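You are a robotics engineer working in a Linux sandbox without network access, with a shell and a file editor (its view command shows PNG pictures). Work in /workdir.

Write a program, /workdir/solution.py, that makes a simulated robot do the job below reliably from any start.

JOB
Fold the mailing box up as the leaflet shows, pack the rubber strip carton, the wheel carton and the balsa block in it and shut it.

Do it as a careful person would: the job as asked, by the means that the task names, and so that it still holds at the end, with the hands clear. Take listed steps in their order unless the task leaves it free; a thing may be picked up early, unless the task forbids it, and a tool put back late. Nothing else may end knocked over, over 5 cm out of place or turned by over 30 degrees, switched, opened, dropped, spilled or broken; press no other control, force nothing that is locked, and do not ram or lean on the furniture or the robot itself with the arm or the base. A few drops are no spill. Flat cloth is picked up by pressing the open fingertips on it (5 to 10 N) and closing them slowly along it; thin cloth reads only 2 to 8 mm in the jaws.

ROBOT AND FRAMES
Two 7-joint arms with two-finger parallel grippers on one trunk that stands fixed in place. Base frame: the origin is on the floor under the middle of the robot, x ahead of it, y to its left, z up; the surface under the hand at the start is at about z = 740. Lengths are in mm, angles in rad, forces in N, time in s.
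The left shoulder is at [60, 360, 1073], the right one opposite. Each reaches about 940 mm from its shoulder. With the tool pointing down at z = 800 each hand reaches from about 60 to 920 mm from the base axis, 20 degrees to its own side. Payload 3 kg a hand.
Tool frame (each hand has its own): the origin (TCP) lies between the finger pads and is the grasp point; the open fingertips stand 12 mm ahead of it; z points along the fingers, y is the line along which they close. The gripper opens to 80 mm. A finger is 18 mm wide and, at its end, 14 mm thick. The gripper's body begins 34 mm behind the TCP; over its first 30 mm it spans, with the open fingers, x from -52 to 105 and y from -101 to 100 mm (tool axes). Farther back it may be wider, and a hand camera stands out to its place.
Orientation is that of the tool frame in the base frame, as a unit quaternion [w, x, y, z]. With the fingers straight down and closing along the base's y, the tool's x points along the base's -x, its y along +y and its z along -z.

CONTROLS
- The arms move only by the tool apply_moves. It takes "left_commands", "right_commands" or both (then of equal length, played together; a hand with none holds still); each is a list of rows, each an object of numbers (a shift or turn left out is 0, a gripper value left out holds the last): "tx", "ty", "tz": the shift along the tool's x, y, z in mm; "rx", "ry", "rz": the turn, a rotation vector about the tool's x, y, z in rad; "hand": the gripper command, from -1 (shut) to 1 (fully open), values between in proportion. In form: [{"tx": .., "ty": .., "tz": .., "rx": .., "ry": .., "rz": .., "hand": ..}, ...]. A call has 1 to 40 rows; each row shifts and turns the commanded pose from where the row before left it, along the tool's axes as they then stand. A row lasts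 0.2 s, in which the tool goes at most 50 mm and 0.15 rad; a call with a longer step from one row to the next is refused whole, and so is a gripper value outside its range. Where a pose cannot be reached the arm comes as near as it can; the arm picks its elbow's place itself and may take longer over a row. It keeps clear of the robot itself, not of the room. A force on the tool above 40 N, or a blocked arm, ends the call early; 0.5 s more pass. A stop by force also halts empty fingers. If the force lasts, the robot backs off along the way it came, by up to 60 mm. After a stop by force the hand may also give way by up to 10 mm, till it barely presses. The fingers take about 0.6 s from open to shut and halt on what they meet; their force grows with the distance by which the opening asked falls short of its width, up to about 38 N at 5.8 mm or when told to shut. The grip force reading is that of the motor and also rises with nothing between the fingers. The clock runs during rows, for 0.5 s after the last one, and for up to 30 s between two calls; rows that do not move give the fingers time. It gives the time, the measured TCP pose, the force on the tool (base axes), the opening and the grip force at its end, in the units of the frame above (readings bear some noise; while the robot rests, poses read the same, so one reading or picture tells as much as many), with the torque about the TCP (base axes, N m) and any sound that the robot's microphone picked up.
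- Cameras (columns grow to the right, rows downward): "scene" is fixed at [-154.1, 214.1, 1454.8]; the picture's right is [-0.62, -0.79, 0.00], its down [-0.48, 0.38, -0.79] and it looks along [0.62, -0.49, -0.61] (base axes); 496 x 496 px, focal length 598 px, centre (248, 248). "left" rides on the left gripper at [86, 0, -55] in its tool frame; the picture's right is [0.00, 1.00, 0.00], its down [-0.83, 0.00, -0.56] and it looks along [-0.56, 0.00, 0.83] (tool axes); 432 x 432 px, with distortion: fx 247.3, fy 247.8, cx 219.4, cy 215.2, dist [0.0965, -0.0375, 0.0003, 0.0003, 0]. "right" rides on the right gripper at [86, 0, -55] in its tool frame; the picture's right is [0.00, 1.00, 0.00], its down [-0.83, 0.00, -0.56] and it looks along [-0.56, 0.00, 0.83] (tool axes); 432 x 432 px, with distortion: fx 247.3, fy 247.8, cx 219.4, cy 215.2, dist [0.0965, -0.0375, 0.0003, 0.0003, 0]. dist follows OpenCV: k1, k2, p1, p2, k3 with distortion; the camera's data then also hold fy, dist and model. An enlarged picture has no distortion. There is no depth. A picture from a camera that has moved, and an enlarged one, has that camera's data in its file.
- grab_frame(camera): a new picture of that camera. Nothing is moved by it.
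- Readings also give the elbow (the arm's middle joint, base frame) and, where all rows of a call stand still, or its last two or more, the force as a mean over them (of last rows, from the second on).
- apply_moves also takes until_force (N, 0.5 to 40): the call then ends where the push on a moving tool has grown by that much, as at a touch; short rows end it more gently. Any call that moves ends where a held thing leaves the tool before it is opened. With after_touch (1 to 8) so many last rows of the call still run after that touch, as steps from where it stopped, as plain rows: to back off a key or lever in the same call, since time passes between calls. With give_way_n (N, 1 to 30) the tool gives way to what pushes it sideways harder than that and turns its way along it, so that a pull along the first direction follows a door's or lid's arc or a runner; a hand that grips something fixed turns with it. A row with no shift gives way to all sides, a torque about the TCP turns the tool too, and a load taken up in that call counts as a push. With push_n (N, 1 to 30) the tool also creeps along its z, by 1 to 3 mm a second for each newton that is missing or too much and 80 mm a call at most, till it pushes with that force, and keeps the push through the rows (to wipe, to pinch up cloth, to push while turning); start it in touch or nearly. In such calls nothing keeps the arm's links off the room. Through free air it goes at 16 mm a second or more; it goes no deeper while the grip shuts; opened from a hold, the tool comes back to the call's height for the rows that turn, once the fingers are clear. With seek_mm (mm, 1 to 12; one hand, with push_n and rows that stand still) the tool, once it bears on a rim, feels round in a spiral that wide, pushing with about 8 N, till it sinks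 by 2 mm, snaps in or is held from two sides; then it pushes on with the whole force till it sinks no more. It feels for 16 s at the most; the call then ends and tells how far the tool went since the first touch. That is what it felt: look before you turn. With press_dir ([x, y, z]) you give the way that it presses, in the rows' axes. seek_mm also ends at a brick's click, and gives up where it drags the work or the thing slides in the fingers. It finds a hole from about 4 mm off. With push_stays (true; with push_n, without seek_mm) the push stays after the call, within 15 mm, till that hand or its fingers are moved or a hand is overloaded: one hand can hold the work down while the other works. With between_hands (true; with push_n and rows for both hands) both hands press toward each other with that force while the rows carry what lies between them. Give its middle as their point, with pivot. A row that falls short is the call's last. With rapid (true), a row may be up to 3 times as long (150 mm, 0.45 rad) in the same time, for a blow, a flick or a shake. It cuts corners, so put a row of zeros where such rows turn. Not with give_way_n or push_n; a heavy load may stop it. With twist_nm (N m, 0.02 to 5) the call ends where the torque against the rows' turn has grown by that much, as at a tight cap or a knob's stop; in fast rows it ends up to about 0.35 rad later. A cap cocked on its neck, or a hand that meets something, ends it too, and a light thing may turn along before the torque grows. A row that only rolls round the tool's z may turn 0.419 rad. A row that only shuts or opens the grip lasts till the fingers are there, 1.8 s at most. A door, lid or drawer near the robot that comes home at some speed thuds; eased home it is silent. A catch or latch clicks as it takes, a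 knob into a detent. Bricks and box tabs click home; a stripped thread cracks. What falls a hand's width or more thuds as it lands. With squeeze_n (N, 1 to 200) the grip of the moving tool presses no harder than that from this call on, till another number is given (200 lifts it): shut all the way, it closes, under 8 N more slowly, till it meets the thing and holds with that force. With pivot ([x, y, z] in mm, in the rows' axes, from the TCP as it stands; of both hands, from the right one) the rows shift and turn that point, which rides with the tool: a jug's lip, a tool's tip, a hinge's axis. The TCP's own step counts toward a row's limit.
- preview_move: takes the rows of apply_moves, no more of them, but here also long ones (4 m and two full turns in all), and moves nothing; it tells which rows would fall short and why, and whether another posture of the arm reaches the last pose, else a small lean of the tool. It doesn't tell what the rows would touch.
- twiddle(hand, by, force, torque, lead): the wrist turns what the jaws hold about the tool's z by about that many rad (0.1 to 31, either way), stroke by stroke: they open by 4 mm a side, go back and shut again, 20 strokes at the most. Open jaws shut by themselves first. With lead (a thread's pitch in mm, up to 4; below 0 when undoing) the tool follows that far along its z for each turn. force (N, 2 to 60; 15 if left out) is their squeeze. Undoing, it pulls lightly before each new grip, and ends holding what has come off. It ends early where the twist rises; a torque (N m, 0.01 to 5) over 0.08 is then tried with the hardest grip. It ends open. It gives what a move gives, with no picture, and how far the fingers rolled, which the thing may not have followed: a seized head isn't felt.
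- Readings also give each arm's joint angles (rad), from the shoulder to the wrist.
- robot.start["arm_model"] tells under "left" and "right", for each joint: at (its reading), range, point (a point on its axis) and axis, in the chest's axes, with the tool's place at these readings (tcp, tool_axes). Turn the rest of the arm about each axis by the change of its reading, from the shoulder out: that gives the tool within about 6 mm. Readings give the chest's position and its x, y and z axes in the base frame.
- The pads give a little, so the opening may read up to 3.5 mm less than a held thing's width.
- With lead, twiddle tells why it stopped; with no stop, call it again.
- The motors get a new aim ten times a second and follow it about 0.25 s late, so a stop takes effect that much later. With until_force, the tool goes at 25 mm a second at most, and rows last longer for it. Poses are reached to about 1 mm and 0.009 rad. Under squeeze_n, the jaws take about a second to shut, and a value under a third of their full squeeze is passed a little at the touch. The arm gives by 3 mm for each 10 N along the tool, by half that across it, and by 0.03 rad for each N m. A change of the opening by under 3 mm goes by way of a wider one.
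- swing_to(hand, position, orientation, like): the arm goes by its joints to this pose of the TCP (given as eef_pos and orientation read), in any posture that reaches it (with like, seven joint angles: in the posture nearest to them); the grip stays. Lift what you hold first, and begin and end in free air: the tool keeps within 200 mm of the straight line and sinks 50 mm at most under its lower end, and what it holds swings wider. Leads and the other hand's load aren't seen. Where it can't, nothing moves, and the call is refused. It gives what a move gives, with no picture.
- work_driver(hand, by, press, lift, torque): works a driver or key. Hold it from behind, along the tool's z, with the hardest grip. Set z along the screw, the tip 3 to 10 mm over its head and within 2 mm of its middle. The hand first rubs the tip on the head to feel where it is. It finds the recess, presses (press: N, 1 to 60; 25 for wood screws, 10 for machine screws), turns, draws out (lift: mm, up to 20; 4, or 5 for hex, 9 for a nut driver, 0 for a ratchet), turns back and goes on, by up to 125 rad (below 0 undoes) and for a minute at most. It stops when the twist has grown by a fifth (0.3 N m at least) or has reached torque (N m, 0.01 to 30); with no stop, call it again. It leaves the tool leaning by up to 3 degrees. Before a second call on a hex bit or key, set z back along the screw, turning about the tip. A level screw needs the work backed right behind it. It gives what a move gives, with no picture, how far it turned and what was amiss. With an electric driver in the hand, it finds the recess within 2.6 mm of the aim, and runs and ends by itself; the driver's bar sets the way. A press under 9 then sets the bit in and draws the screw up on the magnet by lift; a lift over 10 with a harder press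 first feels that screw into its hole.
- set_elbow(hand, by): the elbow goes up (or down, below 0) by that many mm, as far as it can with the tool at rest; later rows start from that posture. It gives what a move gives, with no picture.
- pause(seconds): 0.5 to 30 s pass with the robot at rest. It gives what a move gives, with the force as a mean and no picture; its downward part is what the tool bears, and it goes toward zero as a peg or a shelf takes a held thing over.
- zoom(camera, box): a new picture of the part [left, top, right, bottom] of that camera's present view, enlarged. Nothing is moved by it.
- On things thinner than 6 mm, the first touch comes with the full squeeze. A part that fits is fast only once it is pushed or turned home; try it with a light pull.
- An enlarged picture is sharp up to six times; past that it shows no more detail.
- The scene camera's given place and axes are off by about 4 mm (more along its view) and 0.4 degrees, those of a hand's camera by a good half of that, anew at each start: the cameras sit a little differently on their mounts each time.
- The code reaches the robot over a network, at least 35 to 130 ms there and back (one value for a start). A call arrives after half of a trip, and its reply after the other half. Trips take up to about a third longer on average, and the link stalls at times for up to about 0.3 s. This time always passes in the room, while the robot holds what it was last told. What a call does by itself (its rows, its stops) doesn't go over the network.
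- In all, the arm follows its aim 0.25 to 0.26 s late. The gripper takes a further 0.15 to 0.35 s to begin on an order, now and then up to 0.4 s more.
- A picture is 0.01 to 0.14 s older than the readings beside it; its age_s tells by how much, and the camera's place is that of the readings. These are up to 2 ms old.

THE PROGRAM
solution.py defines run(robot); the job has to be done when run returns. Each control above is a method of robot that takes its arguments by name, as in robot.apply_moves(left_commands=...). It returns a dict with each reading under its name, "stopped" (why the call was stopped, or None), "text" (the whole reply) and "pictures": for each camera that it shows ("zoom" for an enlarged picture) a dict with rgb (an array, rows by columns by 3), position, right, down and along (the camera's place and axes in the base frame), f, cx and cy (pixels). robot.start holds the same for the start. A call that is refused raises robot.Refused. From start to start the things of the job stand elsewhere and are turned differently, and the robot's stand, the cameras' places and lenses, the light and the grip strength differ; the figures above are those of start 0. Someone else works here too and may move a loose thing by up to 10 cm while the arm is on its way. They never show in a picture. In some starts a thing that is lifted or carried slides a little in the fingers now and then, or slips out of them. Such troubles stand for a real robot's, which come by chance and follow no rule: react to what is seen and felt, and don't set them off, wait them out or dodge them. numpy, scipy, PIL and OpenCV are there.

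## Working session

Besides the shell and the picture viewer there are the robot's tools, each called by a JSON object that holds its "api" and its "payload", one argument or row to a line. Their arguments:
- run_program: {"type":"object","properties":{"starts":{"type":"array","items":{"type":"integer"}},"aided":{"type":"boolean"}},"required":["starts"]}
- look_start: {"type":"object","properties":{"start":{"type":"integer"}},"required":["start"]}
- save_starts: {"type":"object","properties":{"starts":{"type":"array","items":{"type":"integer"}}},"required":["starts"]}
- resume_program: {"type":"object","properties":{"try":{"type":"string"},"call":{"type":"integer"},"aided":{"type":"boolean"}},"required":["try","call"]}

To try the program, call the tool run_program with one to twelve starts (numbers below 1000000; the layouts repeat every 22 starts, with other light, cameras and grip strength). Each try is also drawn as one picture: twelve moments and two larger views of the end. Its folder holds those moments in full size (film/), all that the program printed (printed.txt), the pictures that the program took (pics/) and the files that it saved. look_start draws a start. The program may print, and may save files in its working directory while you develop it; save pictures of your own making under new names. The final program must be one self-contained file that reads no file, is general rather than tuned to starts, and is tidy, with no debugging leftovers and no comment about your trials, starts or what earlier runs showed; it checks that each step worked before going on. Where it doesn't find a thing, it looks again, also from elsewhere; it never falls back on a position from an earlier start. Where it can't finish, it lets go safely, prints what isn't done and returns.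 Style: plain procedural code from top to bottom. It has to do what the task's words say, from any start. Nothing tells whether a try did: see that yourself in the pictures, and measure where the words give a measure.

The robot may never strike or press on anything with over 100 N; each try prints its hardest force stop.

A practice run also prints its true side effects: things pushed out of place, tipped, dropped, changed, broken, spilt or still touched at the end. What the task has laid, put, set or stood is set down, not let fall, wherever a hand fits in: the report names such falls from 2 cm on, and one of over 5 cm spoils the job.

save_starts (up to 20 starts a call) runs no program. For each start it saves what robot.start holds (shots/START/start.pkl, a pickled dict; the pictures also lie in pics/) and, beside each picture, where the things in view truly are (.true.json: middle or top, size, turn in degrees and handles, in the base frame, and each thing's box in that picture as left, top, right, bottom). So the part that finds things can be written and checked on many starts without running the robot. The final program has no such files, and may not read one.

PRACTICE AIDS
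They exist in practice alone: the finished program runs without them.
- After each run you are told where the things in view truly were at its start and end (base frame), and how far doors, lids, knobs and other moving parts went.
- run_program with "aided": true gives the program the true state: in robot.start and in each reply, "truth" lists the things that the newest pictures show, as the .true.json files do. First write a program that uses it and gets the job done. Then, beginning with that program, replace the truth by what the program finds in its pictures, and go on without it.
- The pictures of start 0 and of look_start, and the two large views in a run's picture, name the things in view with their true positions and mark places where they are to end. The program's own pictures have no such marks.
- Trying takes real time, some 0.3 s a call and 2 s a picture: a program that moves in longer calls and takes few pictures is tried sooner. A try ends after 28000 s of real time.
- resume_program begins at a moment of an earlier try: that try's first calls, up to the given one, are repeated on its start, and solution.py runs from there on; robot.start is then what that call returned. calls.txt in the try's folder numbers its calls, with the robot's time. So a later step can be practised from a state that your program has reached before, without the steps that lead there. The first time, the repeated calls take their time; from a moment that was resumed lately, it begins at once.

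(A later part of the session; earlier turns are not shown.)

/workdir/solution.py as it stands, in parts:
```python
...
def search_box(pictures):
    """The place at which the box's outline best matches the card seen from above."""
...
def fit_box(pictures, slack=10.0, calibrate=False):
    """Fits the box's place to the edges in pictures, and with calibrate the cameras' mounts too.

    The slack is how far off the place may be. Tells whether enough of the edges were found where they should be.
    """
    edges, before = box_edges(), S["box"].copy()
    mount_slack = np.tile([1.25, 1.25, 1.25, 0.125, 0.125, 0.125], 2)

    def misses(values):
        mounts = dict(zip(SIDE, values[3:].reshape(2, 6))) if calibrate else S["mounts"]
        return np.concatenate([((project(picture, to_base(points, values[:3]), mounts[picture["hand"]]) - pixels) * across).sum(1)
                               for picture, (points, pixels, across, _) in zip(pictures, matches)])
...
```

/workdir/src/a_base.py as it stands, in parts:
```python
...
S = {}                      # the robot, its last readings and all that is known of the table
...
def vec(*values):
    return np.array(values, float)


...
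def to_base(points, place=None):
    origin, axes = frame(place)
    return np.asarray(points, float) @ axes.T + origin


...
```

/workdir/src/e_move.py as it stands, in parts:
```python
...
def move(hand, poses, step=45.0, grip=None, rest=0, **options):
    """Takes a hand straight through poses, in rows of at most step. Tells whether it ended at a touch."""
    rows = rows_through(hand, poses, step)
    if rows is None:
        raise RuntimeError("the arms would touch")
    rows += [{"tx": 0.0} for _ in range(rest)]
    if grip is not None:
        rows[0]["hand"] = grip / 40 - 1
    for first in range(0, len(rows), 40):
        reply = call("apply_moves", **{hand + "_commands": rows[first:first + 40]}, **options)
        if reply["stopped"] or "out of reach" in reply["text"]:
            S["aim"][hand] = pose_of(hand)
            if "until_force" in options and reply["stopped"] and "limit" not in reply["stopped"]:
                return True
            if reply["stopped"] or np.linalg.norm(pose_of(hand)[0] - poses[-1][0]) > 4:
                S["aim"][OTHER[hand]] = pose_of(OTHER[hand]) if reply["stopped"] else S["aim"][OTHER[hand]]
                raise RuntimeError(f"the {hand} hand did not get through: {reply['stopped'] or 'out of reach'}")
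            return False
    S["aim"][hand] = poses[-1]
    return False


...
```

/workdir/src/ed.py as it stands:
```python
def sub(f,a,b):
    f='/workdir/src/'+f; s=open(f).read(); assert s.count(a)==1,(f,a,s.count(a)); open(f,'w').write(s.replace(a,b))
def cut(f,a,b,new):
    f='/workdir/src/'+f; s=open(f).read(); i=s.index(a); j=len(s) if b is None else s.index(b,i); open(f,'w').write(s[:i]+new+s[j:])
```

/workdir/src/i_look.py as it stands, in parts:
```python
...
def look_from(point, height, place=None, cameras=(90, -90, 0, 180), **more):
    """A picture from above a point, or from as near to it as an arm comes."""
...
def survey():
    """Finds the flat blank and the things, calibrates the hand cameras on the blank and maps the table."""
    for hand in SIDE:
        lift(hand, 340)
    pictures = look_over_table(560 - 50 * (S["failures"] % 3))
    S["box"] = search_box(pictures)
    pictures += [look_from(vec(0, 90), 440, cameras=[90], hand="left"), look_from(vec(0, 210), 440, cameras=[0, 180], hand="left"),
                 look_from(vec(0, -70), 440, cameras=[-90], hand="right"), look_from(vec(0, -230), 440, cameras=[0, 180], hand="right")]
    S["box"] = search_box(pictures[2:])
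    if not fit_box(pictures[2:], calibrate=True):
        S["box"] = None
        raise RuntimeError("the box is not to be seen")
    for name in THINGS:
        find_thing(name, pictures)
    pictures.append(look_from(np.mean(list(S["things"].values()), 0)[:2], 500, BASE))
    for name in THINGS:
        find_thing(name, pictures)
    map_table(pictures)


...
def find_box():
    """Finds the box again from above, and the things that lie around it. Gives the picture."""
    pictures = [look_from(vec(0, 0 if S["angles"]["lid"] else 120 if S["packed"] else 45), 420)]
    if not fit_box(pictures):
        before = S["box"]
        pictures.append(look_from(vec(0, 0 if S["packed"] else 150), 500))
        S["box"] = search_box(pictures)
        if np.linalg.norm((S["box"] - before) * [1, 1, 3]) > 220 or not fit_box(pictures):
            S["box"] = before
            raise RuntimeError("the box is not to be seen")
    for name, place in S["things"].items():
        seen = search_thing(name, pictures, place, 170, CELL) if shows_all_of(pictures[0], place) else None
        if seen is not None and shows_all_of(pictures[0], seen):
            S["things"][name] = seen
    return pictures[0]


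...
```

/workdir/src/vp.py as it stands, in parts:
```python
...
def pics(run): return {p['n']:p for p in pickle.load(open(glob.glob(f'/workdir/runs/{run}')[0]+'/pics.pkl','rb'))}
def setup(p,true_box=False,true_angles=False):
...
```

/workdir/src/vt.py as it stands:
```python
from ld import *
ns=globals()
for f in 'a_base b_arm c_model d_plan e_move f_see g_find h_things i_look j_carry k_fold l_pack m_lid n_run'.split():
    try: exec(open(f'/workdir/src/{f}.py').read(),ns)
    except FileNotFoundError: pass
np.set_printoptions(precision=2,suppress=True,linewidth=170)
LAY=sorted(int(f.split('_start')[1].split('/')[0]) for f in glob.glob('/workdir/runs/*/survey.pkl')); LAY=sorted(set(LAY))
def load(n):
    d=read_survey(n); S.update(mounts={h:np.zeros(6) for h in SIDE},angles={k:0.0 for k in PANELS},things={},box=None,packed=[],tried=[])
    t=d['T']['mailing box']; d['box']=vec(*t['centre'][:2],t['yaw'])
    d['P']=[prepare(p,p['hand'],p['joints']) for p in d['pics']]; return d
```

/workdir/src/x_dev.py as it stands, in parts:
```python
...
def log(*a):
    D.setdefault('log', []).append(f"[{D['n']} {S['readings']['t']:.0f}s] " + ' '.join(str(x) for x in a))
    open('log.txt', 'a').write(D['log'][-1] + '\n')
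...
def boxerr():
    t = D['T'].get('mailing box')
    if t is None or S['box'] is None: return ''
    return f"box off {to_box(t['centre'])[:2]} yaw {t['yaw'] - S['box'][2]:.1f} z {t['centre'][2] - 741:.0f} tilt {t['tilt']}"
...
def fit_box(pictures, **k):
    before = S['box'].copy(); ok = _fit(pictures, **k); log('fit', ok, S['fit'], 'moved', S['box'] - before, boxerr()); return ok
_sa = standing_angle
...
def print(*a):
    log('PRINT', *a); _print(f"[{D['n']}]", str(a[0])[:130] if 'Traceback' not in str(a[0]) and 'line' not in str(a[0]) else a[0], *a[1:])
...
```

View /tmp/a.png

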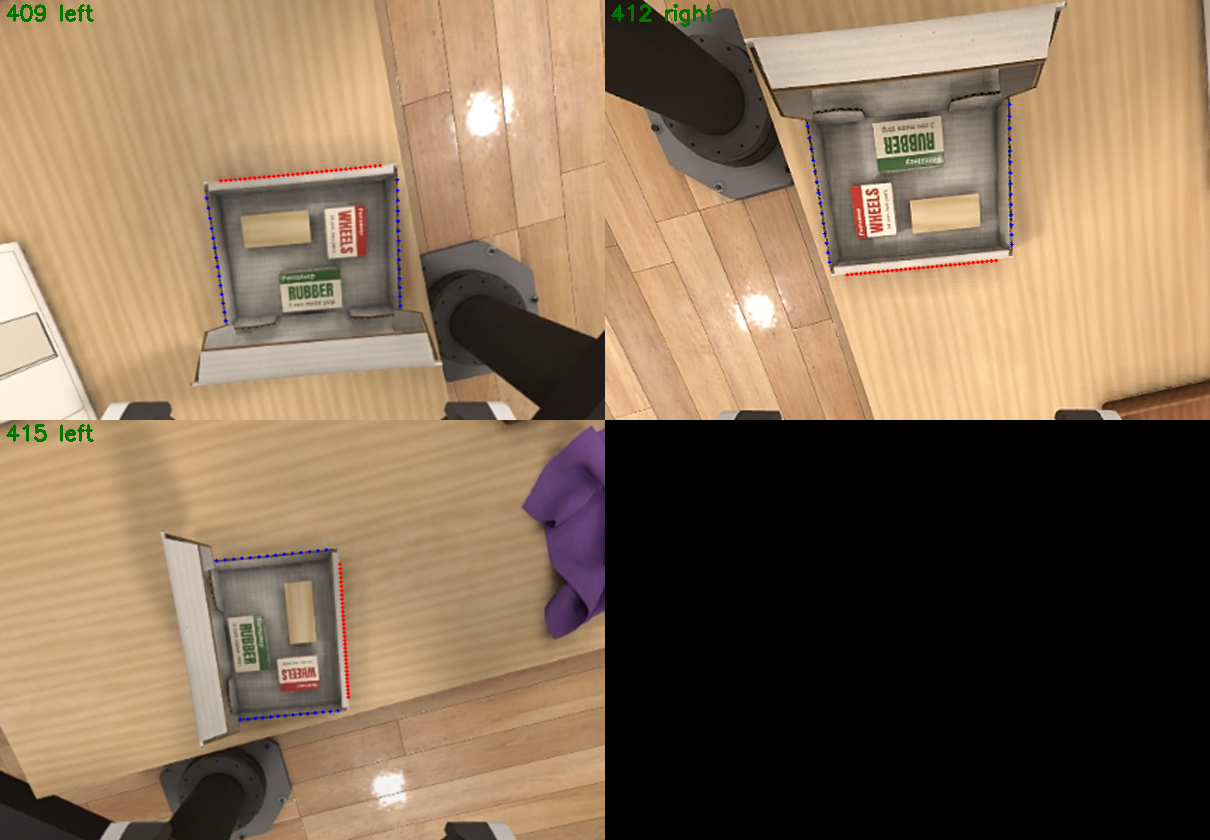

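```bash
cd /workdir/src; cat > /tmp/e2.py <<'EOF'
exec(open('ed.py').read())
sub('g_find.py','''    The slack is how far off the place may be. Tells whether enough of the edges were found where they should be.''','''    The slack is how far off the place may be. Gives the share of the edges that fit, or 0 if too few do.''')
sub('g_find.py','''        return True
    S["box"] = before
    return False''','''        return close / looked_for
    S["box"] = before
    return 0''')
sub('i_look.py','''        S["box"] = search_box(pictures)
        if np.linalg.norm((S["box"] - before) * [1, 1, 3]) > 220 or not fit_box(pictures):
            S["box"] = before
            raise RuntimeError("the box is not to be seen")
''','''        best = 0, before
        for guess in [search_box(pictures)] + [vec(*to_base((x, y, 0))[:2], before[2]) for x in (-30, 0, 30) for y in range(-60, 61, 30)]:
            S["box"] = guess
            share = fit_box(pictures) if np.linalg.norm((guess - before) * [1, 1, 3]) < 220 else 0
            best = (share, S["box"]) if share > best[0] else best
        S["box"] = best[1]
        if not best[0]:
            raise RuntimeError("the box is not to be seen")
''')
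sub('x_dev.py','''log('fit', ok, S['fit'], 'moved', S['box'] - before, boxerr()); return ok''','''log('fit', round(ok, 2), S['fit'], 'moved', S['box'] - before, boxerr()); return ok''')
EOF
python3 /tmp/e2.py; python3 - <<'EOF'
import sys,time; sys.argv=['x']
exec(open('vp.py').read())
A=pics('072_start29')
P=[setup(A[n]) for n in (412,415)]; before=S['box'].copy(); t=A[415]['T']['mailing box']; print(t['centre'],t['yaw'],before)
t0=time.time()
for guess in [search_box(P)] + [vec(*to_base((x, y, 0))[:2], before[2]) for x in (-30, 0, 30) for y in range(-60, 61, 30)]:
    S['box']=guess; s=fit_box(P); print(guess.round(),round(s,2),S['fit'],S['box'].round(1))
print(time.time()-t0)
EOF
./mkd
```

```text
[580.0, 27.0, 741.0] 35.0 [595.59  -2.62  29.76]
[ 556.  120. -156.] 0 (6, 77) [ 556.  120. -156.]
[599. -70.  30.] 0 (5, 120) [599.3 -69.6  29.8]
[584. -44.  30.] 0 (16, 124) [584.4 -43.6  29.8]
[570. -18.  30.] 0 (15, 124) [569.5 -17.5  29.8]
[555.   9.  30.] 0.59 (73, 124) [554.7  10.9  35.3]
[540.  35.  30.] 0 (47, 124) [539.8  34.6  29.8]
[625. -55.  30.] 0 (13, 120) [625.4 -54.7  29.8]
[610. -29.  30.] 0 (30, 124) [610.5 -28.7  29.8]
[596.  -3.  30.] 0 (45, 124) [595.6  -2.6  29.8]
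[581.  23.  30.] 0.99 (123, 124) [579.   28.1  35. ]
[566.  49.  30.] 0.69 (86, 124) [558.9  56.7  34.9]
[651. -40.  30.] 0 (8, 124) [651.4 -39.8  29.8]
[637. -14.  30.] 0 (11, 124) [636.5 -13.8  29.8]
[622.  12.  30.] 0 (10, 124) [621.6  12.3  29.8]
[607.  38.  30.] 0.56 (69, 124) [613.2  52.   34.9]
[592.  64.  30.] 0 (44, 124) [591.9  64.4  29.8]
2.4631338119506836
```

```bash
cd /workdir/src; cat > /tmp/e2.py <<'EOF'
exec(open('ed.py').read())
cut('i_look.py','''    if not fit_box(pictures):
        before = S["box"]''','''    for name, place in S["things"].items():''','''    before = S["box"]
    if fit_box(pictures) < 0.72:                # it may have been pushed
        pictures.append(look_from(vec(0, 0 if S["packed"] else 150), 500))
        best = 0, before
        for guess in [search_box(pictures)] + [vec(*to_base((x, y, 0), before)[:2], before[2]) for x in (-30, 0, 30) for y in range(-60, 61, 30)]:
            S["box"] = guess
            share = fit_box(pictures) if np.linalg.norm((guess - before) * [1, 1, 3]) < 220 else 0
            best = (share, S["box"]) if share > best[0] else best
        S["box"] = best[1]
        if not best[0]:
            raise RuntimeError("the box is not to be seen")
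''')
sub('x_dev.py','''log('fit', round(ok, 2),''','''(ok or k) and log('fit', round(ok, 2),''')
EOF
python3 /tmp/e2.py; grep -h "fit " ../runs/072_*/log.txt | python3 -c "
import sys,re,numpy as np
v=[(int(a),int(b)) for a,b in re.findall(r'\((\d+), (\d+)\)',sys.stdin.read())]
s=np.array([a/max(b,1) for a,b in v]); print(len(s),np.histogram(s,np.arange(0,1.11,.1))[0])"; ./mkd
```

```text
387 [  0   2   3  65   5  22  15  44  85 123  23]
```

{"api": "run_program", "payload": {
  "starts": [39,43,23,28,24,27,22,26,31,33,35,38],
  "aided": true
}}

```text
start 39: the program ran to its end; ended at 900 s after 476 calls; force stops 0; side effects: none; picture: runs/074_start39/film.png
truly, at the start (base frame, mm): mailing box middle [615.0, 152.0, 741.0], turned 84.0 degrees; rubber strip carton middle [898.0, 109.0, 754.0], turned 123.0 degrees; mailing box inside top [613.0, 152.0, 743.0], turned 84.0 degrees; wheel carton middle [690.0, -63.0, 753.0], turned -153.0 degrees; balsa block middle [818.0, -98.0, 752.0], turned -44.0 degrees; mailing box left side middle [602.0, 34.0, 741.0], turned to 0.0 degrees (shut 90.0, open 0.0); mailing box left front ear middle [705.0, 22.0, 741.0], turned to -0.0 degrees (shut 90.0, open 0.0); mailing box right back ear middle [528.0, 281.0, 741.0], turned to 0.0 degrees (shut 90.0, open 0.0); mailing box right lid wing middle [427.0, 283.0, 741.0], turned to 0.0 degrees (shut 90.0, open 0.0); mailing box left back ear middle [501.0, 45.0, 741.0], turned to 0.0 degrees (shut 90.0, open 0.0); mailing box back wall middle [514.0, 163.0, 741.0], turned to -0.0 degrees (shut 90.0, open 0.0); mailing box lid middle [418.0, 174.0, 741.0], turned to 0.0 degrees (shut 90.0, open 0.0); mailing box right side middle [628.0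, 271.0, 741.0], turned to 0.0 degrees (shut 90.0, open 0.0); mailing box lid flap middle [326.0, 184.0, 741.0], turned to 0.0 degrees (shut 90.0, open 0.0); polishing cloth middle [887.0, -260.0, 754.0], its own corners [[756.0, -287.0, 755.0], [836.0, -330.0, 741.0], [983.0, -194.0, 741.0], [866.0, -156.0, 741.0]], 38% lying open; mailing box left lid wing middle [403.0, 66.0, 741.0], turned to 0.0 degrees (shut 90.0, open 0.0)
truly, at the end (base frame, mm): mailing box inside top [608.0, -13.0, 743.0], turned 30.0 degrees; wing strut middle [415.0, 627.0, 775.0], turned -45.0 degrees; tail fin middle [444.0, 605.0, 770.0], turned -45.0 degrees; wing strut middle [390.0, 653.0, 775.0], turned -45.0 degrees; thumb nut middle [391.0, 564.0, 751.0], turned 135.0 degrees; propeller unit middle [326.0, 538.0, 771.0], turned -45.0 degrees; wing pylon middle [351.0, 603.0, 756.0], turned -45.0 degrees; fuselage middle [278.0, 703.0, 797.0], turned -45.0 degrees
truly, parts that move: mailing box left side turns from 90 (shut) to 0 (open) degrees: 0 at the start, 0 to 140.6 on the way, 89.7 at the end; mailing box left front ear turns from 90 (shut) to 0 (open) degrees: -0 at the start, -12.9 to 150.1 on the way, 89.6 at the end; mailing box right back ear turns from 90 (shut) to 0 (open) degrees: 0 at the start, -17.3 to 158.9 on the way, 89.4 at the end; mailing box right lid wing turns from 90 (shut) to 0 (open) degrees: 0 at the start, 0 to 165.3 on the way, 97.7 at the end; mailing box left back ear turns from 90 (shut) to 0 (open) degrees: 0 at the start, -12.9 to 164.3 on the way, 89.4 at the end; mailing box back wall turns from 90 (shut) to 0 (open) degrees: -0 at the start, -0.1 to 87.4 on the way, 87.4 at the end; mailing box lid turns from 90 (shut) to 0 (open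) degrees: 0 at the start, -0.2 to 95.2 on the way, 95.2 at the end; mailing box right side turns from 90 (shut) to 0 (open) degrees: 0 at the start, 0 to 142.2 on the way, 89.7 at the end
[476] The box is packed and shut.
t 899.6 LS90 RS90 LF90 RF90 LB89 RB89 FW89 WT81 IW98 BW87 LID95 LW97 RW98 FL84

start 43: the program ran to its end; ended at 914 s after 470 calls; force stops 1, the hardest at 40 N; side effects: none; picture: runs/074_start43/film.png
truly, at the start (base frame, mm): mailing box middle [531.0, 131.0, 741.0], turned 30.0 degrees; rubber strip carton middle [876.0, 113.0, 754.0], turned -149.0 degrees; mailing box inside top [530.0, 132.0, 743.0], turned 30.0 degrees; wheel carton middle [803.0, -33.0, 753.0], turned 125.0 degrees; balsa block middle [746.0, -63.0, 752.0], turned 138.0 degrees; box leaflet middle [749.0, 411.0, 873.0], turned -62.0 degrees; mailing box right lid wing middle [525.0, 360.0, 741.0], turned to 0.0 degrees (shut 90.0, open 0.0); mailing box right back ear middle [584.0, 278.0, 741.0], turned to 0.0 degrees (shut 90.0, open 0.0); mailing box lid middle [432.0, 303.0, 741.0], turned to 0.0 degrees (shut 90.0, open 0.0); mailing box back wall middle [480.0, 219.0, 741.0], turned to -0.0 degrees (shut 90.0, open 0.0); mailing box inner wall middle [607.0, -2.0, 741.0], turned to 0.0 degrees (shut 90.0, open 0.0); mailing box right side middle [634.0, 190.0, 741.0], turned to 0.0 degrees (shut 90.0, open 0.0); mailing box left front ear middle [480.0, -19.0, 741.0], turned to -0.0 degrees (shut 90.0, open 0.0); mailing box lid flap middle [386.0, 382.0, 741.0], turned to 0.0 degrees (shut 90.0, open 0.0); mailing box wall top middle [595.0, 20.0, 741.0], turned to -0.0 degrees (shut 90.0, open 0.0); mailing box front wall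 middle [582.0, 43.0, 741.0], turned to -0.0 degrees (shut 90.0, open 0.0)
truly, at the end (base frame, mm): mailing box inside top [619.0, -44.0, 743.0], turned 38.0 degrees; wing strut middle [415.0, 627.0, 775.0], turned -45.0 degrees; tail fin middle [444.0, 605.0, 770.0], turned -45.0 degrees; wing strut middle [390.0, 653.0, 775.0], turned -45.0 degrees; thumb nut middle [391.0, 564.0, 751.0], turned 135.0 degrees; propeller unit middle [326.0, 538.0, 771.0], turned -45.0 degrees; wing pylon middle [351.0, 603.0, 756.0], turned -45.0 degrees; fuselage middle [278.0, 703.0, 797.0], turned -45.0 degrees
truly, parts that move: mailing box right lid wing turns from 90 (shut) to 0 (open) degrees: 0 at the start, 0 to 166.5 on the way, 98.4 at the end; mailing box right back ear turns from 90 (shut) to 0 (open) degrees: 0 at the start, -11.2 to 159.3 on the way, 89.4 at the end; mailing box lid turns from 90 (shut) to 0 (open) degrees: 0 at the start, -0.2 to 94.6 on the way, 94.6 at the end; mailing box back wall turns from 90 (shut) to 0 (open) degrees: -0 at the start, -0.1 to 87.4 on the way, 87.3 at the end; mailing box inner wall turns from 90 (shut) to 0 (open) degrees: 0 at the start, -1.5 to 108.7 on the way, 98 at the end; mailing box right side turns from 90 (shut) to 0 (open) degrees: 0 at the start, 0 to 139.8 on the way, 89.5 at the end; mailing box left front ear turns from 90 (shut) to 0 (open) degrees: -0 at the start, -20 to 151.2 on the way, 89.6 at the end; mailing box lid flap turns from 90 (shut) to 0 (open) degrees: 0 at the start, 0 to 99.6 on the way, 85 at the end
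[124] fold in the right front ear: the right hand did not get through: stopped in row 21 (left hand): the force on the tool passed its l
[470] The box is packed and shut.
t 913.8 LS90 RS90 LF90 RF90 LB89 RB89 FW89 WT81 IW98 BW87 LID95 LW99 RW98 FL85

start 23: the program ran to its end; ended at 811 s after 449 calls; force stops 0; side effects: none; picture: runs/074_start23/film.png
truly, at the start (base frame, mm): mailing box middle [621.0, 83.0, 741.0], turned 15.0 degrees; rubber strip carton middle [818.0, -62.0, 754.0], turned 15.0 degrees; mailing box inside top [620.0, 85.0, 743.0], turned 15.0 degrees; wheel carton middle [897.0, -212.0, 753.0], turned -26.0 degrees; balsa block middle [766.0, -232.0, 752.0], turned 70.0 degrees; mailing box left lid wing middle [462.0, 248.0, 741.0], turned to 0.0 degrees (shut 90.0, open 0.0); mailing box left back ear middle [479.0, 149.0, 741.0], turned to 0.0 degrees (shut 90.0, open 0.0); mailing box lid middle [568.0, 275.0, 741.0], turned to 0.0 degrees (shut 90.0, open 0.0); mailing box back wall middle [594.0, 182.0, 741.0], turned to -0.0 degrees (shut 90.0, open 0.0); mailing box lid flap middle [543.0, 363.0, 741.0], turned to 0.0 degrees (shut 90.0, open 0.0); mailing box left side middle [506.0, 52.0, 741.0], turned to 0.0 degrees (shut 90.0, open 0.0); mailing box right lid wing middle [672.0, 306.0, 741.0], turned to 0.0 degrees (shut 90.0, open 0.0); mailing box right back ear middle [708.0, 213.0, 741.0], turned to 0.0 degrees (shut 90.0, open 0.0); propeller unit middle [397.0, 467.0, 771.0], turned -45.0 degrees; mailing box left front ear middle [534.0, -49.0, 741.0], turned to -0.0 degrees (shut 90.0, open 0.0); thumb nut middle [462.0, 493.0, 751.0], turned 135.0 degrees
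truly, at the end (base frame, mm): mailing box middle [593.0, 0.0, 741.0], turned 29.0 degrees; mailing box inside top [592.0, 1.0, 743.0], turned 29.0 degrees; fuselage middle [349.0, 632.0, 797.0], turned -45.0 degrees; wing strut middle [460.0, 582.0, 775.0], turned -45.0 degrees; wing strut middle [486.0, 556.0, 775.0], turned -45.0 degrees; tail fin middle [515.0, 535.0, 770.0], turned -45.0 degrees; wing pylon middle [422.0, 532.0, 756.0], turned -45.0 degrees; propeller unit middle [397.0, 467.0, 771.0], turned -45.0 degrees; thumb nut middle [462.0, 493.0, 751.0], turned 135.0 degrees
truly, parts that move: mailing box left lid wing turns from 90 (shut) to 0 (open) degrees: 0 at the start, 0 to 166.8 on the way, 98.5 at the end; mailing box left back ear turns from 90 (shut) to 0 (open) degrees: 0 at the start, -14.6 to 161.6 on the way, 89.4 at the end; mailing box lid turns from 90 (shut) to 0 (open) degrees: 0 at the start, -0.2 to 95.2 on the way, 95.2 at the end; mailing box back wall turns from 90 (shut) to 0 (open) degrees: -0 at the start, -0.2 to 87.4 on the way, 87.4 at the end; mailing box lid flap turns from 90 (shut) to 0 (open) degrees: 0 at the start, 0 to 101.1 on the way, 84.5 at the end; mailing box left side turns from 90 (shut) to 0 (open) degrees: 0 at the start, 0 to 141.5 on the way, 89.6 at the end; mailing box right lid wing turns from 90 (shut) to 0 (open) degrees: 0 at the start, 0 to 165.4 on the way, 97.9 at the end; mailing box right back ear turns from 90 (shut) to 0 (open) degrees: 0 at the start, -7.2 to 158.3 on the way, 89.4 at the end
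[449] The box is packed and shut.
t 810.5 LS90 RS90 LF90 RF90 LB89 RB89 FW89 WT81 IW98 BW87 LID95 LW98 RW98 FL84

start 28: the program ran to its end; ended at 802 s after 392 calls; force stops 1, the hardest at 40 N; side effects: none; picture: runs/074_start28/film.png
truly, at the start (base frame, mm): mailing box middle [459.0, -314.0, 741.0], turned 6.0 degrees; rubber strip carton middle [416.0, -618.0, 754.0], turned -166.0 degrees; mailing box inside top [459.0, -312.0, 743.0], turned 6.0 degrees; wheel carton middle [324.0, -628.0, 753.0], turned -174.0 degrees; balsa block middle [573.0, -593.0, 752.0], turned 42.0 degrees; mailing box inner wall middle [476.0, -466.0, 741.0], turned to 0.0 degrees (shut 90.0, open 0.0); mailing box lid flap middle [429.0, -25.0, 741.0], turned to 0.0 degrees (shut 90.0, open 0.0); mailing box wall top middle [473.0, -441.0, 741.0], turned to 0.0 degrees (shut 90.0, open 0.0); propeller unit middle [561.0, 100.0, 771.0], turned -90.0 degrees; mailing box right lid wing middle [547.0, -102.0, 741.0], turned to 0.0 degrees (shut 90.0, open 0.0); mailing box front wall middle [470.0, -415.0, 741.0], turned to -0.0 degrees (shut 90.0, open 0.0); mailing box lid middle [438.0, -117.0, 741.0], turned to 0.0 degrees (shut 90.0, open 0.0); mailing box left front ear middle [352.0, -430.0, 741.0], turned to -0.0 degrees (shut 90.0, open 0.0); thumb nut middle [625.0, 72.0, 751.0], turned 90.0 degrees; mailing box left lid wing middle [329.0, -125.0, 741.0], turned to 0.0 degrees (shut 90.0, open 0.0); wing pylon middle [625.0, 128.0, 756.0], turned -90.0 degrees
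truly, at the end (base frame, mm): mailing box middle [470.0, -294.0, 741.0], turned 5.0 degrees; rubber strip carton middle [459.0, -253.0, 757.0], turned -176.0 degrees; mailing box inside top [470.0, -292.0, 743.0], turned 5.0 degrees; wheel carton middle [405.0, -323.0, 770.0], turned -87.0 degrees; balsa block middle [504.0, -315.0, 755.0], turned 6.0 degrees; mailing box wall top middle [477.0, -369.0, 787.0], turned to 80.5 degrees (shut 90.0, open 0.0); mailing box front wall middle [477.0, -373.0, 764.0], turned to 89.4 degrees (shut 90.0, open 0.0); mailing box inner wall middle [476.0, -366.0, 766.0], turned to 98.4 degrees (shut 90.0, open 0.0)
truly, parts that move: mailing box inner wall turns from 90 (shut) to 0 (open) degrees: 0 at the start, 0 to 109.4 on the way, 98.4 at the end; mailing box lid flap turns from 90 (shut) to 0 (open) degrees: 0 at the start, 0 to 0.5 on the way, 0.5 at the end; mailing box wall top turns from 90 (shut) to 0 (open) degrees: 0 at the start, 0 to 97.9 on the way, 80.5 at the end; mailing box right lid wing turns from 90 (shut) to 0 (open) degrees: 0 at the start, 0 to 166.5 on the way, 99.6 at the end; mailing box front wall turns from 90 (shut) to 0 (open) degrees: -0 at the start, -2.2 to 90.6 on the way, 89.4 at the end; mailing box lid turns from 90 (shut) to 0 (open) degrees: 0 at the start, -0.2 to 0.1 on the way, 0 at the end; mailing box left front ear turns from 90 (shut) to 0 (open) degrees: -0 at the start, -13.1 to 149 on the way, 89.6 at the end; mailing box left lid wing turns from 90 (shut) to 0 (open) degrees: 0 at the start, 0 to 164.8 on the way, 98.5 at the end
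[111] fold in the left front ear: the right hand did not get through: stopped in row 19 (left hand): the force on the tool passed its li
[266] pack the wheel carton: the right hand did not get through: stopped in row 17 (right hand): the held thing left the tool; the comma
[319] crease the right wing: no safe way for the arms
[320] crease the right wing: no safe way for the arms
[357] crease the flap: no posture of the arms reaches there
[360] crease the flap: no posture of the arms reaches there
[363] crease the flap: no posture of the arms reaches there
[365] crease the flap: no posture of the arms reaches there
[368] crease the flap: no posture of the arms reaches there
[371] crease the flap: no posture of the arms reaches there
[378] crease the flap: no safe way for the arms
[381] crease the flap: no posture of the arms reaches there
[383] crease the flap: no posture of the arms reaches there
[386] crease the flap: no posture of the arms reaches there
[387] Not done: crease the flap, shut the lid
t 802.4 LS90 RS89 LF90 RF90 LB96 RB94 FW89 WT80 IW98 LW98 RW100

start 24: the program ran to its end; ended at 906 s after 479 calls; force stops 1, the hardest at 40 N; side effects: none; picture: runs/074_start24/film.png
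truly, at the start (base frame, mm): mailing box middle [524.0, 206.0, 741.0], turned 15.0 degrees; rubber strip carton middle [699.0, -30.0, 754.0], turned 109.0 degrees; mailing box inside top [523.0, 208.0, 743.0], turned 15.0 degrees; wheel carton middle [518.0, -177.0, 753.0], turned -87.0 degrees; balsa block middle [470.0, -57.0, 752.0], turned -93.0 degrees; mailing box right back ear middle [613.0, 334.0, 741.0], turned to 0.0 degrees (shut 90.0, open 0.0); mailing box back wall middle [498.0, 305.0, 741.0], turned to -0.0 degrees (shut 90.0, open 0.0); mailing box right side middle [639.0, 236.0, 741.0], turned to 0.0 degrees (shut 90.0, open 0.0); mailing box right lid wing middle [579.0, 429.0, 741.0], turned to 0.0 degrees (shut 90.0, open 0.0); mailing box lid middle [474.0, 398.0, 741.0], turned to 0.0 degrees (shut 90.0, open 0.0); mailing box left back ear middle [383.0, 275.0, 741.0], turned to 0.0 degrees (shut 90.0, open 0.0); mailing box right front ear middle [665.0, 135.0, 741.0], turned to -0.0 degrees (shut 90.0, open 0.0); mailing box front wall middle [549.0, 108.0, 741.0], turned to -0.0 degrees (shut 90.0, open 0.0); polishing cloth middle [493.0, -311.0, 754.0], its own corners [[381.0, -238.0, 755.0], [408.0, -325.0, 741.0], [607.0, -332.0, 741.0], [552.0, -223.0, 741.0]], 38% lying open; mailing box left side middle [408.0, 177.0, 741.0], turned to 0.0 degrees (shut 90.0, open 0.0); mailing box left lid wing middle [367.0, 374.0, 741.0], turned to 0.0 degrees (shut 90.0, open 0.0)
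truly, at the end (base frame, mm): mailing box inside top [480.0, 21.0, 743.0], turned -11.0 degrees; dust cover middle [487.0, -512.0, 760.0], its own corners [[569.0, -440.0, 743.0], [596.0, -522.0, 741.0], [381.0, -551.0, 743.0], [507.0, -434.0, 741.0]], 25% lying open; propeller unit middle [661.0, 650.0, 771.0], turned -90.0 degrees
truly, parts that move: mailing box right back ear turns from 90 (shut) to 0 (open) degrees: 0 at the start, -17.6 to 158.5 on the way, 89.4 at the end; mailing box back wall turns from 90 (shut) to 0 (open) degrees: -0 at the start, -0.2 to 87.4 on the way, 87.4 at the end; mailing box right side turns from 90 (shut) to 0 (open) degrees: 0 at the start, 0 to 142.3 on the way, 90.1 at the end; mailing box right lid wing turns from 90 (shut) to 0 (open) degrees: 0 at the start, 0 to 162.9 on the way, 96.4 at the end; mailing box lid turns from 90 (shut) to 0 (open) degrees: 0 at the start, -0.2 to 95.2 on the way, 95.2 at the end; mailing box left back ear turns from 90 (shut) to 0 (open) degrees: 0 at the start, -16.8 to 159.4 on the way, 94.6 at the end; mailing box right front ear turns from 90 (shut) to 0 (open) degrees: -0 at the start, -17.6 to 147.9 on the way, 89.6 at the end; mailing box front wall turns from 90 (shut) to 0 (open) degrees: -0 at the start, -2.1 to 90.6 on the way, 89.4 at the end
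[115] fold in the right front ear: the right hand did not get through: stopped in row 19 (left hand): the force on the tool passed its l
[189] roll in the front wall: the box is not where it was
[260] pack the wheel carton: the left hand did not get through: stopped in row 7 (left hand): the held thing left the tool; the commande
[266] pack the wheel carton: no safe way for the arms
[474] The box is packed and shut.
t 906.0 LS90 RS90 LF90 RF90 LB95 RB89 FW89 WT81 IW98 BW87 LID95 LW98 RW96 FL84

start 27: the program ran to its end; ended at 887 s after 479 calls; force stops 0; side effects: none; picture: runs/074_start27/film.png
truly, at the start (base frame, mm): mailing box middle [510.0, 196.0, 741.0], turned -17.0 degrees; rubber strip carton middle [663.0, -158.0, 754.0], turned 25.0 degrees; mailing box inside top [510.0, 198.0, 743.0], turned -17.0 degrees; wheel carton middle [496.0, -127.0, 753.0], turned -176.0 degrees; balsa block middle [625.0, -51.0, 752.0], turned 170.0 degrees; mailing box back wall middle [539.0, 294.0, 741.0], turned to -0.0 degrees (shut 90.0, open 0.0); mailing box right back ear middle [653.0, 259.0, 741.0], turned to 0.0 degrees (shut 90.0, open 0.0); mailing box lid middle [567.0, 386.0, 741.0], turned to 0.0 degrees (shut 90.0, open 0.0); mailing box right lid wing middle [672.0, 357.0, 741.0], turned to 0.0 degrees (shut 90.0, open 0.0); polishing cloth middle [493.0, -311.0, 754.0], its own corners [[381.0, -238.0, 755.0], [408.0, -325.0, 741.0], [607.0, -332.0, 741.0], [552.0, -223.0, 741.0]], 38% lying open; mailing box right side middle [624.0, 162.0, 741.0], turned to 0.0 degrees (shut 90.0, open 0.0); mailing box left back ear middle [425.0, 327.0, 741.0], turned to 0.0 degrees (shut 90.0, open 0.0); mailing box left lid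 wing middle [463.0, 420.0, 741.0], turned to 0.0 degrees (shut 90.0, open 0.0); mailing box right front ear middle [594.0, 62.0, 741.0], turned to -0.0 degrees (shut 90.0, open 0.0); mailing box lid flap middle [593.0, 474.0, 741.0], turned to 0.0 degrees (shut 90.0, open 0.0); mailing box left side middle [396.0, 231.0, 741.0], turned to 0.0 degrees (shut 90.0, open 0.0)
truly, at the end (base frame, mm): mailing box middle [463.0, 4.0, 741.0], turned -11.0 degrees; mailing box inside top [464.0, 5.0, 743.0], turned -11.0 degrees; dust cover middle [487.0, -512.0, 760.0], its own corners [[569.0, -440.0, 743.0], [596.0, -522.0, 741.0], [381.0, -551.0, 743.0], [507.0, -434.0, 741.0]], 25% lying open; propeller unit middle [661.0, 650.0, 771.0], turned -90.0 degrees
truly, parts that move: mailing box back wall turns from 90 (shut) to 0 (open) degrees: -0 at the start, -0.1 to 87.3 on the way, 87.3 at the end; mailing box right back ear turns from 90 (shut) to 0 (open) degrees: 0 at the start, -8.4 to 159.1 on the way, 89.4 at the end; mailing box lid turns from 90 (shut) to 0 (open) degrees: 0 at the start, -0.2 to 94.6 on the way, 94.6 at the end; mailing box right lid wing turns from 90 (shut) to 0 (open) degrees: 0 at the start, 0 to 166.6 on the way, 98.6 at the end; mailing box right side turns from 90 (shut) to 0 (open) degrees: 0 at the start, 0 to 138.5 on the way, 89.7 at the end; mailing box left back ear turns from 90 (shut) to 0 (open) degrees: 0 at the start, -10.9 to 160.1 on the way, 94.6 at the end; mailing box left lid wing turns from 90 (shut) to 0 (open) degrees: 0 at the start, 0 to 166.6 on the way, 97.1 at the end; mailing box right front ear turns from 90 (shut) to 0 (open) degrees: -0 at the start, -8.5 to 150.8 on the way, 89.6 at the end
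[369] crease the flap: no safe way for the arms
[474] The box is packed and shut.
t 887.0 LS90 RS90 LF90 RF90 LB95 RB89 FW89 WT82 IW98 BW87 LID95 LW97 RW99 FL85

start 22: the program ran to its end; ended at 920 s after 476 calls; force stops 1, the hardest at 40 N; side effects: none; picture: runs/074_start22/film.png
truly, at the start (base frame, mm): mailing box middle [507.0, -232.0, 741.0], turned -5.0 degrees; rubber strip carton middle [337.0, -560.0, 754.0], turned -128.0 degrees; mailing box inside top [507.0, -230.0, 743.0], turned -5.0 degrees; wheel carton middle [457.0, -584.0, 753.0], turned -27.0 degrees; balsa block middle [475.0, -472.0, 752.0], turned -179.0 degrees; mailing box lid middle [524.0, -35.0, 741.0], turned to 0.0 degrees (shut 90.0, open 0.0); mailing box left lid wing middle [416.0, -22.0, 741.0], turned to 0.0 degrees (shut 90.0, open 0.0); mailing box back wall middle [516.0, -131.0, 741.0], turned to -0.0 degrees (shut 90.0, open 0.0); mailing box lid flap middle [533.0, 57.0, 741.0], turned to 0.0 degrees (shut 90.0, open 0.0); mailing box left back ear middle [397.0, -121.0, 741.0], turned to 0.0 degrees (shut 90.0, open 0.0); mailing box right lid wing middle [633.0, -41.0, 741.0], turned to 0.0 degrees (shut 90.0, open 0.0); mailing box inner wall middle [493.0, -385.0, 741.0], turned to 0.0 degrees (shut 90.0, open 0.0); mailing box right back ear middle [634.0, -142.0, 741.0], turned to 0.0 degrees (shut 90.0, open 0.0); mailing box wall top middle [496.0, -359.0, 741.0], turned to -0.0 degrees (shut 90.0, open 0.0); mailing box left front ear middle [379.0, -325.0, 741.0], turned to -0.0 degrees (shut 90.0, open 0.0); mailing box left side middle [388.0, -221.0, 741.0], turned to 0.0 degrees (shut 90.0, open 0.0)
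truly, at the end (base frame, mm): mailing box inside top [416.0, -268.0, 743.0], turned 10.0 degrees; polishing cloth middle [393.0, -761.0, 754.0], its own corners [[282.0, -688.0, 755.0], [308.0, -775.0, 741.0], [508.0, -782.0, 741.0], [452.0, -673.0, 741.0]], 38% lying open; mailing box wall top middle [429.0, -345.0, 787.0], turned to 81.5 degrees (shut 90.0, open 0.0); mailing box front wall middle [429.0, -348.0, 764.0], turned to 89.4 degrees (shut 90.0, open 0.0); mailing box inner wall middle [428.0, -341.0, 765.0], turned to 97.5 degrees (shut 90.0, open 0.0); mailing box lid flap middle [427.0, -336.0, 762.0], turned to 84.5 degrees (shut 90.0, open 0.0); fuselage middle [643.0, 350.0, 797.0], turned -90.0 degrees
truly, parts that move: mailing box lid turns from 90 (shut) to 0 (open) degrees: 0 at the start, -0.2 to 95.2 on the way, 95.1 at the end; mailing box left lid wing turns from 90 (shut) to 0 (open) degrees: 0 at the start, 0 to 165 on the way, 97.7 at the end; mailing box back wall turns from 90 (shut) to 0 (open) degrees: -0 at the start, -0.1 to 88 on the way, 87.4 at the end; mailing box lid flap turns from 90 (shut) to 0 (open) degrees: 0 at the start, 0 to 109.6 on the way, 84.5 at the end; mailing box left back ear turns from 90 (shut) to 0 (open) degrees: 0 at the start, -17.4 to 163.2 on the way, 89.4 at the end; mailing box right lid wing turns from 90 (shut) to 0 (open) degrees: 0 at the start, 0 to 165.8 on the way, 97.9 at the end; mailing box inner wall turns from 90 (shut) to 0 (open) degrees: 0 at the start, -1.5 to 109 on the way, 97.5 at the end; mailing box right back ear turns from 90 (shut) to 0 (open) degrees: 0 at the start, -22.7 to 159.3 on the way, 89.6 at the end
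[123] fold in the left front ear: the right hand did not get through: stopped in row 19 (left hand): the force on the tool passed its li
[476] The box is packed and shut.
t 920.2 LS90 RS90 LF90 RF90 LB89 RB90 FW89 WT82 IW98 BW87 LID95 LW98 RW98 FL84

start 26: the program ran to its end; ended at 1345 s after 682 calls; force stops 3, the hardest at 40 N; side effects: none; picture: runs/074_start26/film.png
truly, at the start (base frame, mm): mailing box middle [387.0, -299.0, 741.0], turned 9.0 degrees; rubber strip carton middle [518.0, -603.0, 754.0], turned 160.0 degrees; mailing box inside top [386.0, -297.0, 743.0], turned 9.0 degrees; wheel carton middle [345.0, -527.0, 753.0], turned -77.0 degrees; balsa block middle [335.0, -656.0, 752.0], turned 127.0 degrees; mailing box right lid wing middle [464.0, -83.0, 741.0], turned to 0.0 degrees (shut 90.0, open 0.0); mailing box inner wall middle [410.0, -450.0, 741.0], turned to 0.0 degrees (shut 90.0, open 0.0); mailing box lid flap middle [342.0, -12.0, 741.0], turned to 0.0 degrees (shut 90.0, open 0.0); mailing box lid middle [356.0, -103.0, 741.0], turned to 0.0 degrees (shut 90.0, open 0.0); mailing box right back ear middle [489.0, -181.0, 741.0], turned to 0.0 degrees (shut 90.0, open 0.0); mailing box wall top middle [406.0, -425.0, 741.0], turned to -0.0 degrees (shut 90.0, open 0.0); propeller unit middle [561.0, 150.0, 771.0], turned -90.0 degrees; mailing box front wall middle [402.0, -400.0, 741.0], turned to -0.0 degrees (shut 90.0, open 0.0); thumb nut middle [625.0, 122.0, 751.0], turned 90.0 degrees; mailing box right front ear middle [520.0, -384.0, 741.0], turned to -0.0 degrees (shut 90.0, open 0.0); mailing box back wall middle [371.0, -198.0, 741.0], turned to -0.0 degrees (shut 90.0, open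 0.0)
truly, at the end (base frame, mm): mailing box middle [387.0, -283.0, 742.0], turned 20.0 degrees; rubber strip carton middle [371.0, -245.0, 757.0], turned -160.0 degrees; mailing box inside top [387.0, -282.0, 743.0], turned 20.0 degrees; wheel carton middle [352.0, -313.0, 756.0], turned -70.0 degrees; balsa block middle [427.0, -295.0, 756.0], turned -160.0 degrees; mailing box wall top middle [413.0, -355.0, 787.0], turned to 81.1 degrees (shut 90.0, open 0.0); polishing cloth middle [393.0, -811.0, 754.0], its own corners [[282.0, -738.0, 755.0], [308.0, -825.0, 741.0], [508.0, -832.0, 741.0], [452.0, -723.0, 741.0]], 38% lying open; mailing box front wall middle [414.0, -358.0, 764.0], turned to 89.4 degrees (shut 90.0, open 0.0); mailing box inner wall middle [412.0, -351.0, 765.0], turned to 97.9 degrees (shut 90.0, open 0.0)
truly, parts that move: mailing box right lid wing turns from 90 (shut) to 0 (open) degrees: 0 at the start, 0 to 1.3 on the way, 0.9 at the end; mailing box inner wall turns from 90 (shut) to 0 (open) degrees: 0 at the start, 0 to 108.5 on the way, 97.9 at the end; mailing box lid flap turns from 90 (shut) to 0 (open) degrees: 0 at the start, 0 to 0.4 on the way, 0.2 at the end; mailing box lid turns from 90 (shut) to 0 (open) degrees: 0 at the start, -0.2 to 0.3 on the way, 0 at the end; mailing box right back ear turns from 90 (shut) to 0 (open) degrees: 0 at the start, -12.6 to 160.2 on the way, 95.2 at the end; mailing box wall top turns from 90 (shut) to 0 (open) degrees: -0 at the start, -0 to 98.4 on the way, 81.1 at the end; mailing box front wall turns from 90 (shut) to 0 (open) degrees: -0 at the start, -3.2 to 90.7 on the way, 89.4 at the end; mailing box right front ear turns from 90 (shut) to 0 (open) degrees: -0 at the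 start, -12.6 to 150.5 on the way, 89.6 at the end
[29] fold up the right side: the right hand did not get through: stopped in row 5 (right hand): the force on the tool passed its limit 
[93] fold up the left side: the left hand did not get through: stopped in row 3 (right hand): the force on the tool passed its limit at
[157] fold in the left front ear: the right hand did not get through: stopped in row 20 (left hand): the force on the tool passed its li
[394] crease the left wing: the left wing does not stay up
[424] crease the left wing: the left wing does not stay up
[456] crease the left wing: the left wing does not stay up
[489] crease the left wing: the left wing does not stay up
[521] crease the left wing: the left wing does not stay up
[553] crease the left wing: the left wing does not stay up
[585] crease the left wing: the left wing does not stay up
[617] crease the left wing: the left wing does not stay up
[649] crease the left wing: the left wing does not stay up
[680] crease the left wing: the left wing does not stay up
[682] Not done: crease the left wing, crease the right wing, crease the flap, shut the lid
t 1344.9 LS89 RS89 LF90 RF90 LB95 RB95 FW89 WT81 IW98

start 31: the program ran to its end; ended at 866 s after 472 calls; force stops 0; side effects: none; picture: runs/074_start31/film.png
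truly, at the start (base frame, mm): mailing box middle [555.0, 170.0, 741.0], turned -6.0 degrees; rubber strip carton middle [435.0, -98.0, 754.0], turned -69.0 degrees; mailing box inside top [555.0, 172.0, 743.0], turned -6.0 degrees; wheel carton middle [573.0, -171.0, 753.0], turned 136.0 degrees; balsa block middle [555.0, -82.0, 752.0], turned 163.0 degrees; mailing box left back ear middle [446.0, 283.0, 741.0], turned to 0.0 degrees (shut 90.0, open 0.0); mailing box back wall middle [565.0, 271.0, 741.0], turned to -0.0 degrees (shut 90.0, open 0.0); mailing box left lid wing middle [466.0, 381.0, 741.0], turned to 0.0 degrees (shut 90.0, open 0.0); mailing box lid middle [574.0, 367.0, 741.0], turned to 0.0 degrees (shut 90.0, open 0.0); mailing box left side middle [436.0, 182.0, 741.0], turned to 0.0 degrees (shut 90.0, open 0.0); mailing box lid flap middle [583.0, 459.0, 741.0], turned to 0.0 degrees (shut 90.0, open 0.0); mailing box right back ear middle [683.0, 259.0, 741.0], turned to 0.0 degrees (shut 90.0, open 0.0); mailing box right lid wing middle [683.0, 359.0, 741.0], turned to 0.0 degrees (shut 90.0, open 0.0); mailing box left front ear middle [426.0, 78.0, 741.0], turned to -0.0 degrees (shut 90.0, open 0.0); mailing box right side middle [673.0, 158.0, 741.0], turned to 0.0 degrees (shut 90.0, open 0.0); mailing box front wall middle [544.0, 69.0, 741.0], turned to -0.0 degrees (shut 90.0, open 0.0)
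truly, at the end (base frame, mm): mailing box middle [418.0, -76.0, 741.0], turned -10.0 degrees; mailing box inside top [419.0, -74.0, 743.0], turned -10.0 degrees; dust cover middle [437.0, -562.0, 760.0], its own corners [[519.0, -490.0, 743.0], [546.0, -572.0, 741.0], [331.0, -601.0, 743.0], [457.0, -484.0, 741.0]], 25% lying open; propeller unit middle [611.0, 600.0, 771.0], turned -90.0 degrees; fuselage middle [693.0, 750.0, 797.0], turned -90.0 degrees; wing pylon middle [675.0, 628.0, 756.0], turned -90.0 degrees; thumb nut middle [675.0, 572.0, 751.0], turned 90.0 degrees; polishing cloth middle [443.0, -361.0, 754.0], its own corners [[330.0, -292.0, 748.0], [358.0, -375.0, 741.0], [558.0, -382.0, 741.0], [502.0, -273.0, 741.0]], 38% lying open
truly, parts that move: mailing box left back ear turns from 90 (shut) to 0 (open) degrees: 0 at the start, -18.3 to 158 on the way, 89.6 at the end; mailing box back wall turns from 90 (shut) to 0 (open) degrees: -0 at the start, -0.2 to 87.4 on the way, 87.4 at the end; mailing box left lid wing turns from 90 (shut) to 0 (open) degrees: 0 at the start, 0 to 167 on the way, 98.9 at the end; mailing box lid turns from 90 (shut) to 0 (open) degrees: 0 at the start, -0.2 to 95.1 on the way, 95.1 at the end; mailing box left side turns from 90 (shut) to 0 (open) degrees: 0 at the start, 0 to 142.6 on the way, 89.6 at the end; mailing box lid flap turns from 90 (shut) to 0 (open) degrees: 0 at the start, 0 to 108.1 on the way, 84.5 at the end; mailing box right back ear turns from 90 (shut) to 0 (open) degrees: 0 at the start, -14 to 160.8 on the way, 89.4 at the end; mailing box right lid wing turns from 90 (shut) to 0 (open) degrees: 0 at the start, 0 to 164.7 on the way, 97.7 at the end
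[143] fold in the left back ear: no safe way for the arms
[149] fold in the left back ear: no safe way for the arms
[157] fold in the left back ear: no safe way for the arms
[457] The box is packed and shut.
t 865.5 LS90 RS90 LF90 RF90 LB90 RB89 FW89 WT81 IW98 BW87 LID95 LW99 RW98 FL84

start 33: the program ran to its end; ended at 759 s after 478 calls; force stops 0; side effects: none; picture: runs/074_start33/film.png
truly, at the start (base frame, mm): mailing box middle [481.0, 175.0, 741.0], turned -1.0 degrees; rubber strip carton middle [535.0, -67.0, 754.0], turned -123.0 degrees; mailing box inside top [481.0, 177.0, 743.0], turned -1.0 degrees; wheel carton middle [304.0, -21.0, 753.0], turned 163.0 degrees; balsa block middle [542.0, -167.0, 752.0], turned 14.0 degrees; mailing box right back ear middle [602.0, 274.0, 741.0], turned to 0.0 degrees (shut 90.0, open 0.0); mailing box right lid wing middle [594.0, 374.0, 741.0], turned to 0.0 degrees (shut 90.0, open 0.0); box leaflet middle [778.0, 156.0, 873.0], turned -82.0 degrees; mailing box back wall middle [483.0, 277.0, 741.0], turned to -0.0 degrees (shut 90.0, open 0.0); mailing box right side middle [600.0, 173.0, 741.0], turned to 0.0 degrees (shut 90.0, open 0.0); mailing box lid middle [485.0, 374.0, 741.0], turned to 0.0 degrees (shut 90.0, open 0.0); mailing box lid flap middle [486.0, 466.0, 741.0], turned to 0.0 degrees (shut 90.0, open 0.0); mailing box right front ear middle [597.0, 69.0, 741.0], turned to -0.0 degrees (shut 90.0, open 0.0); mailing box left back ear middle [364.0, 279.0, 741.0], turned to 0.0 degrees (shut 90.0, open 0.0); mailing box left lid wing middle [376.0, 379.0, 741.0], turned to 0.0 degrees (shut 90.0, open 0.0); mailing box front wall middle [479.0, 74.0, 741.0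], turned to -0.0 degrees (shut 90.0, open 0.0)
truly, at the end (base frame, mm): mailing box middle [405.0, 196.0, 742.0], turned 0.0 degrees; rubber strip carton middle [535.0, -67.0, 754.0], turned -123.0 degrees; mailing box inside top [405.0, 198.0, 743.0], turned 0.0 degrees; wheel carton middle [314.0, -21.0, 753.0], turned 162.0 degrees; balsa block middle [542.0, -167.0, 752.0], turned 14.0 degrees; propeller unit middle [561.0, 650.0, 771.0], turned -90.0 degrees; dust cover middle [387.0, -512.0, 760.0], its own corners [[469.0, -440.0, 743.0], [496.0, -522.0, 741.0], [281.0, -551.0, 743.0], [407.0, -434.0, 741.0]], 25% lying open; mailing box lid flap middle [404.0, 486.0, 742.0], turned to 0.0 degrees (shut 90.0, open 0.0); thumb nut middle [625.0, 622.0, 751.0], turned 90.0 degrees; mailing box lid middle [405.0, 394.0, 741.0], turned to 0.2 degrees (shut 90.0, open 0.0); mailing box right lid wing middle [514.0, 398.0, 742.0], turned to 0.1 degrees (shut 90.0, open 0.0)
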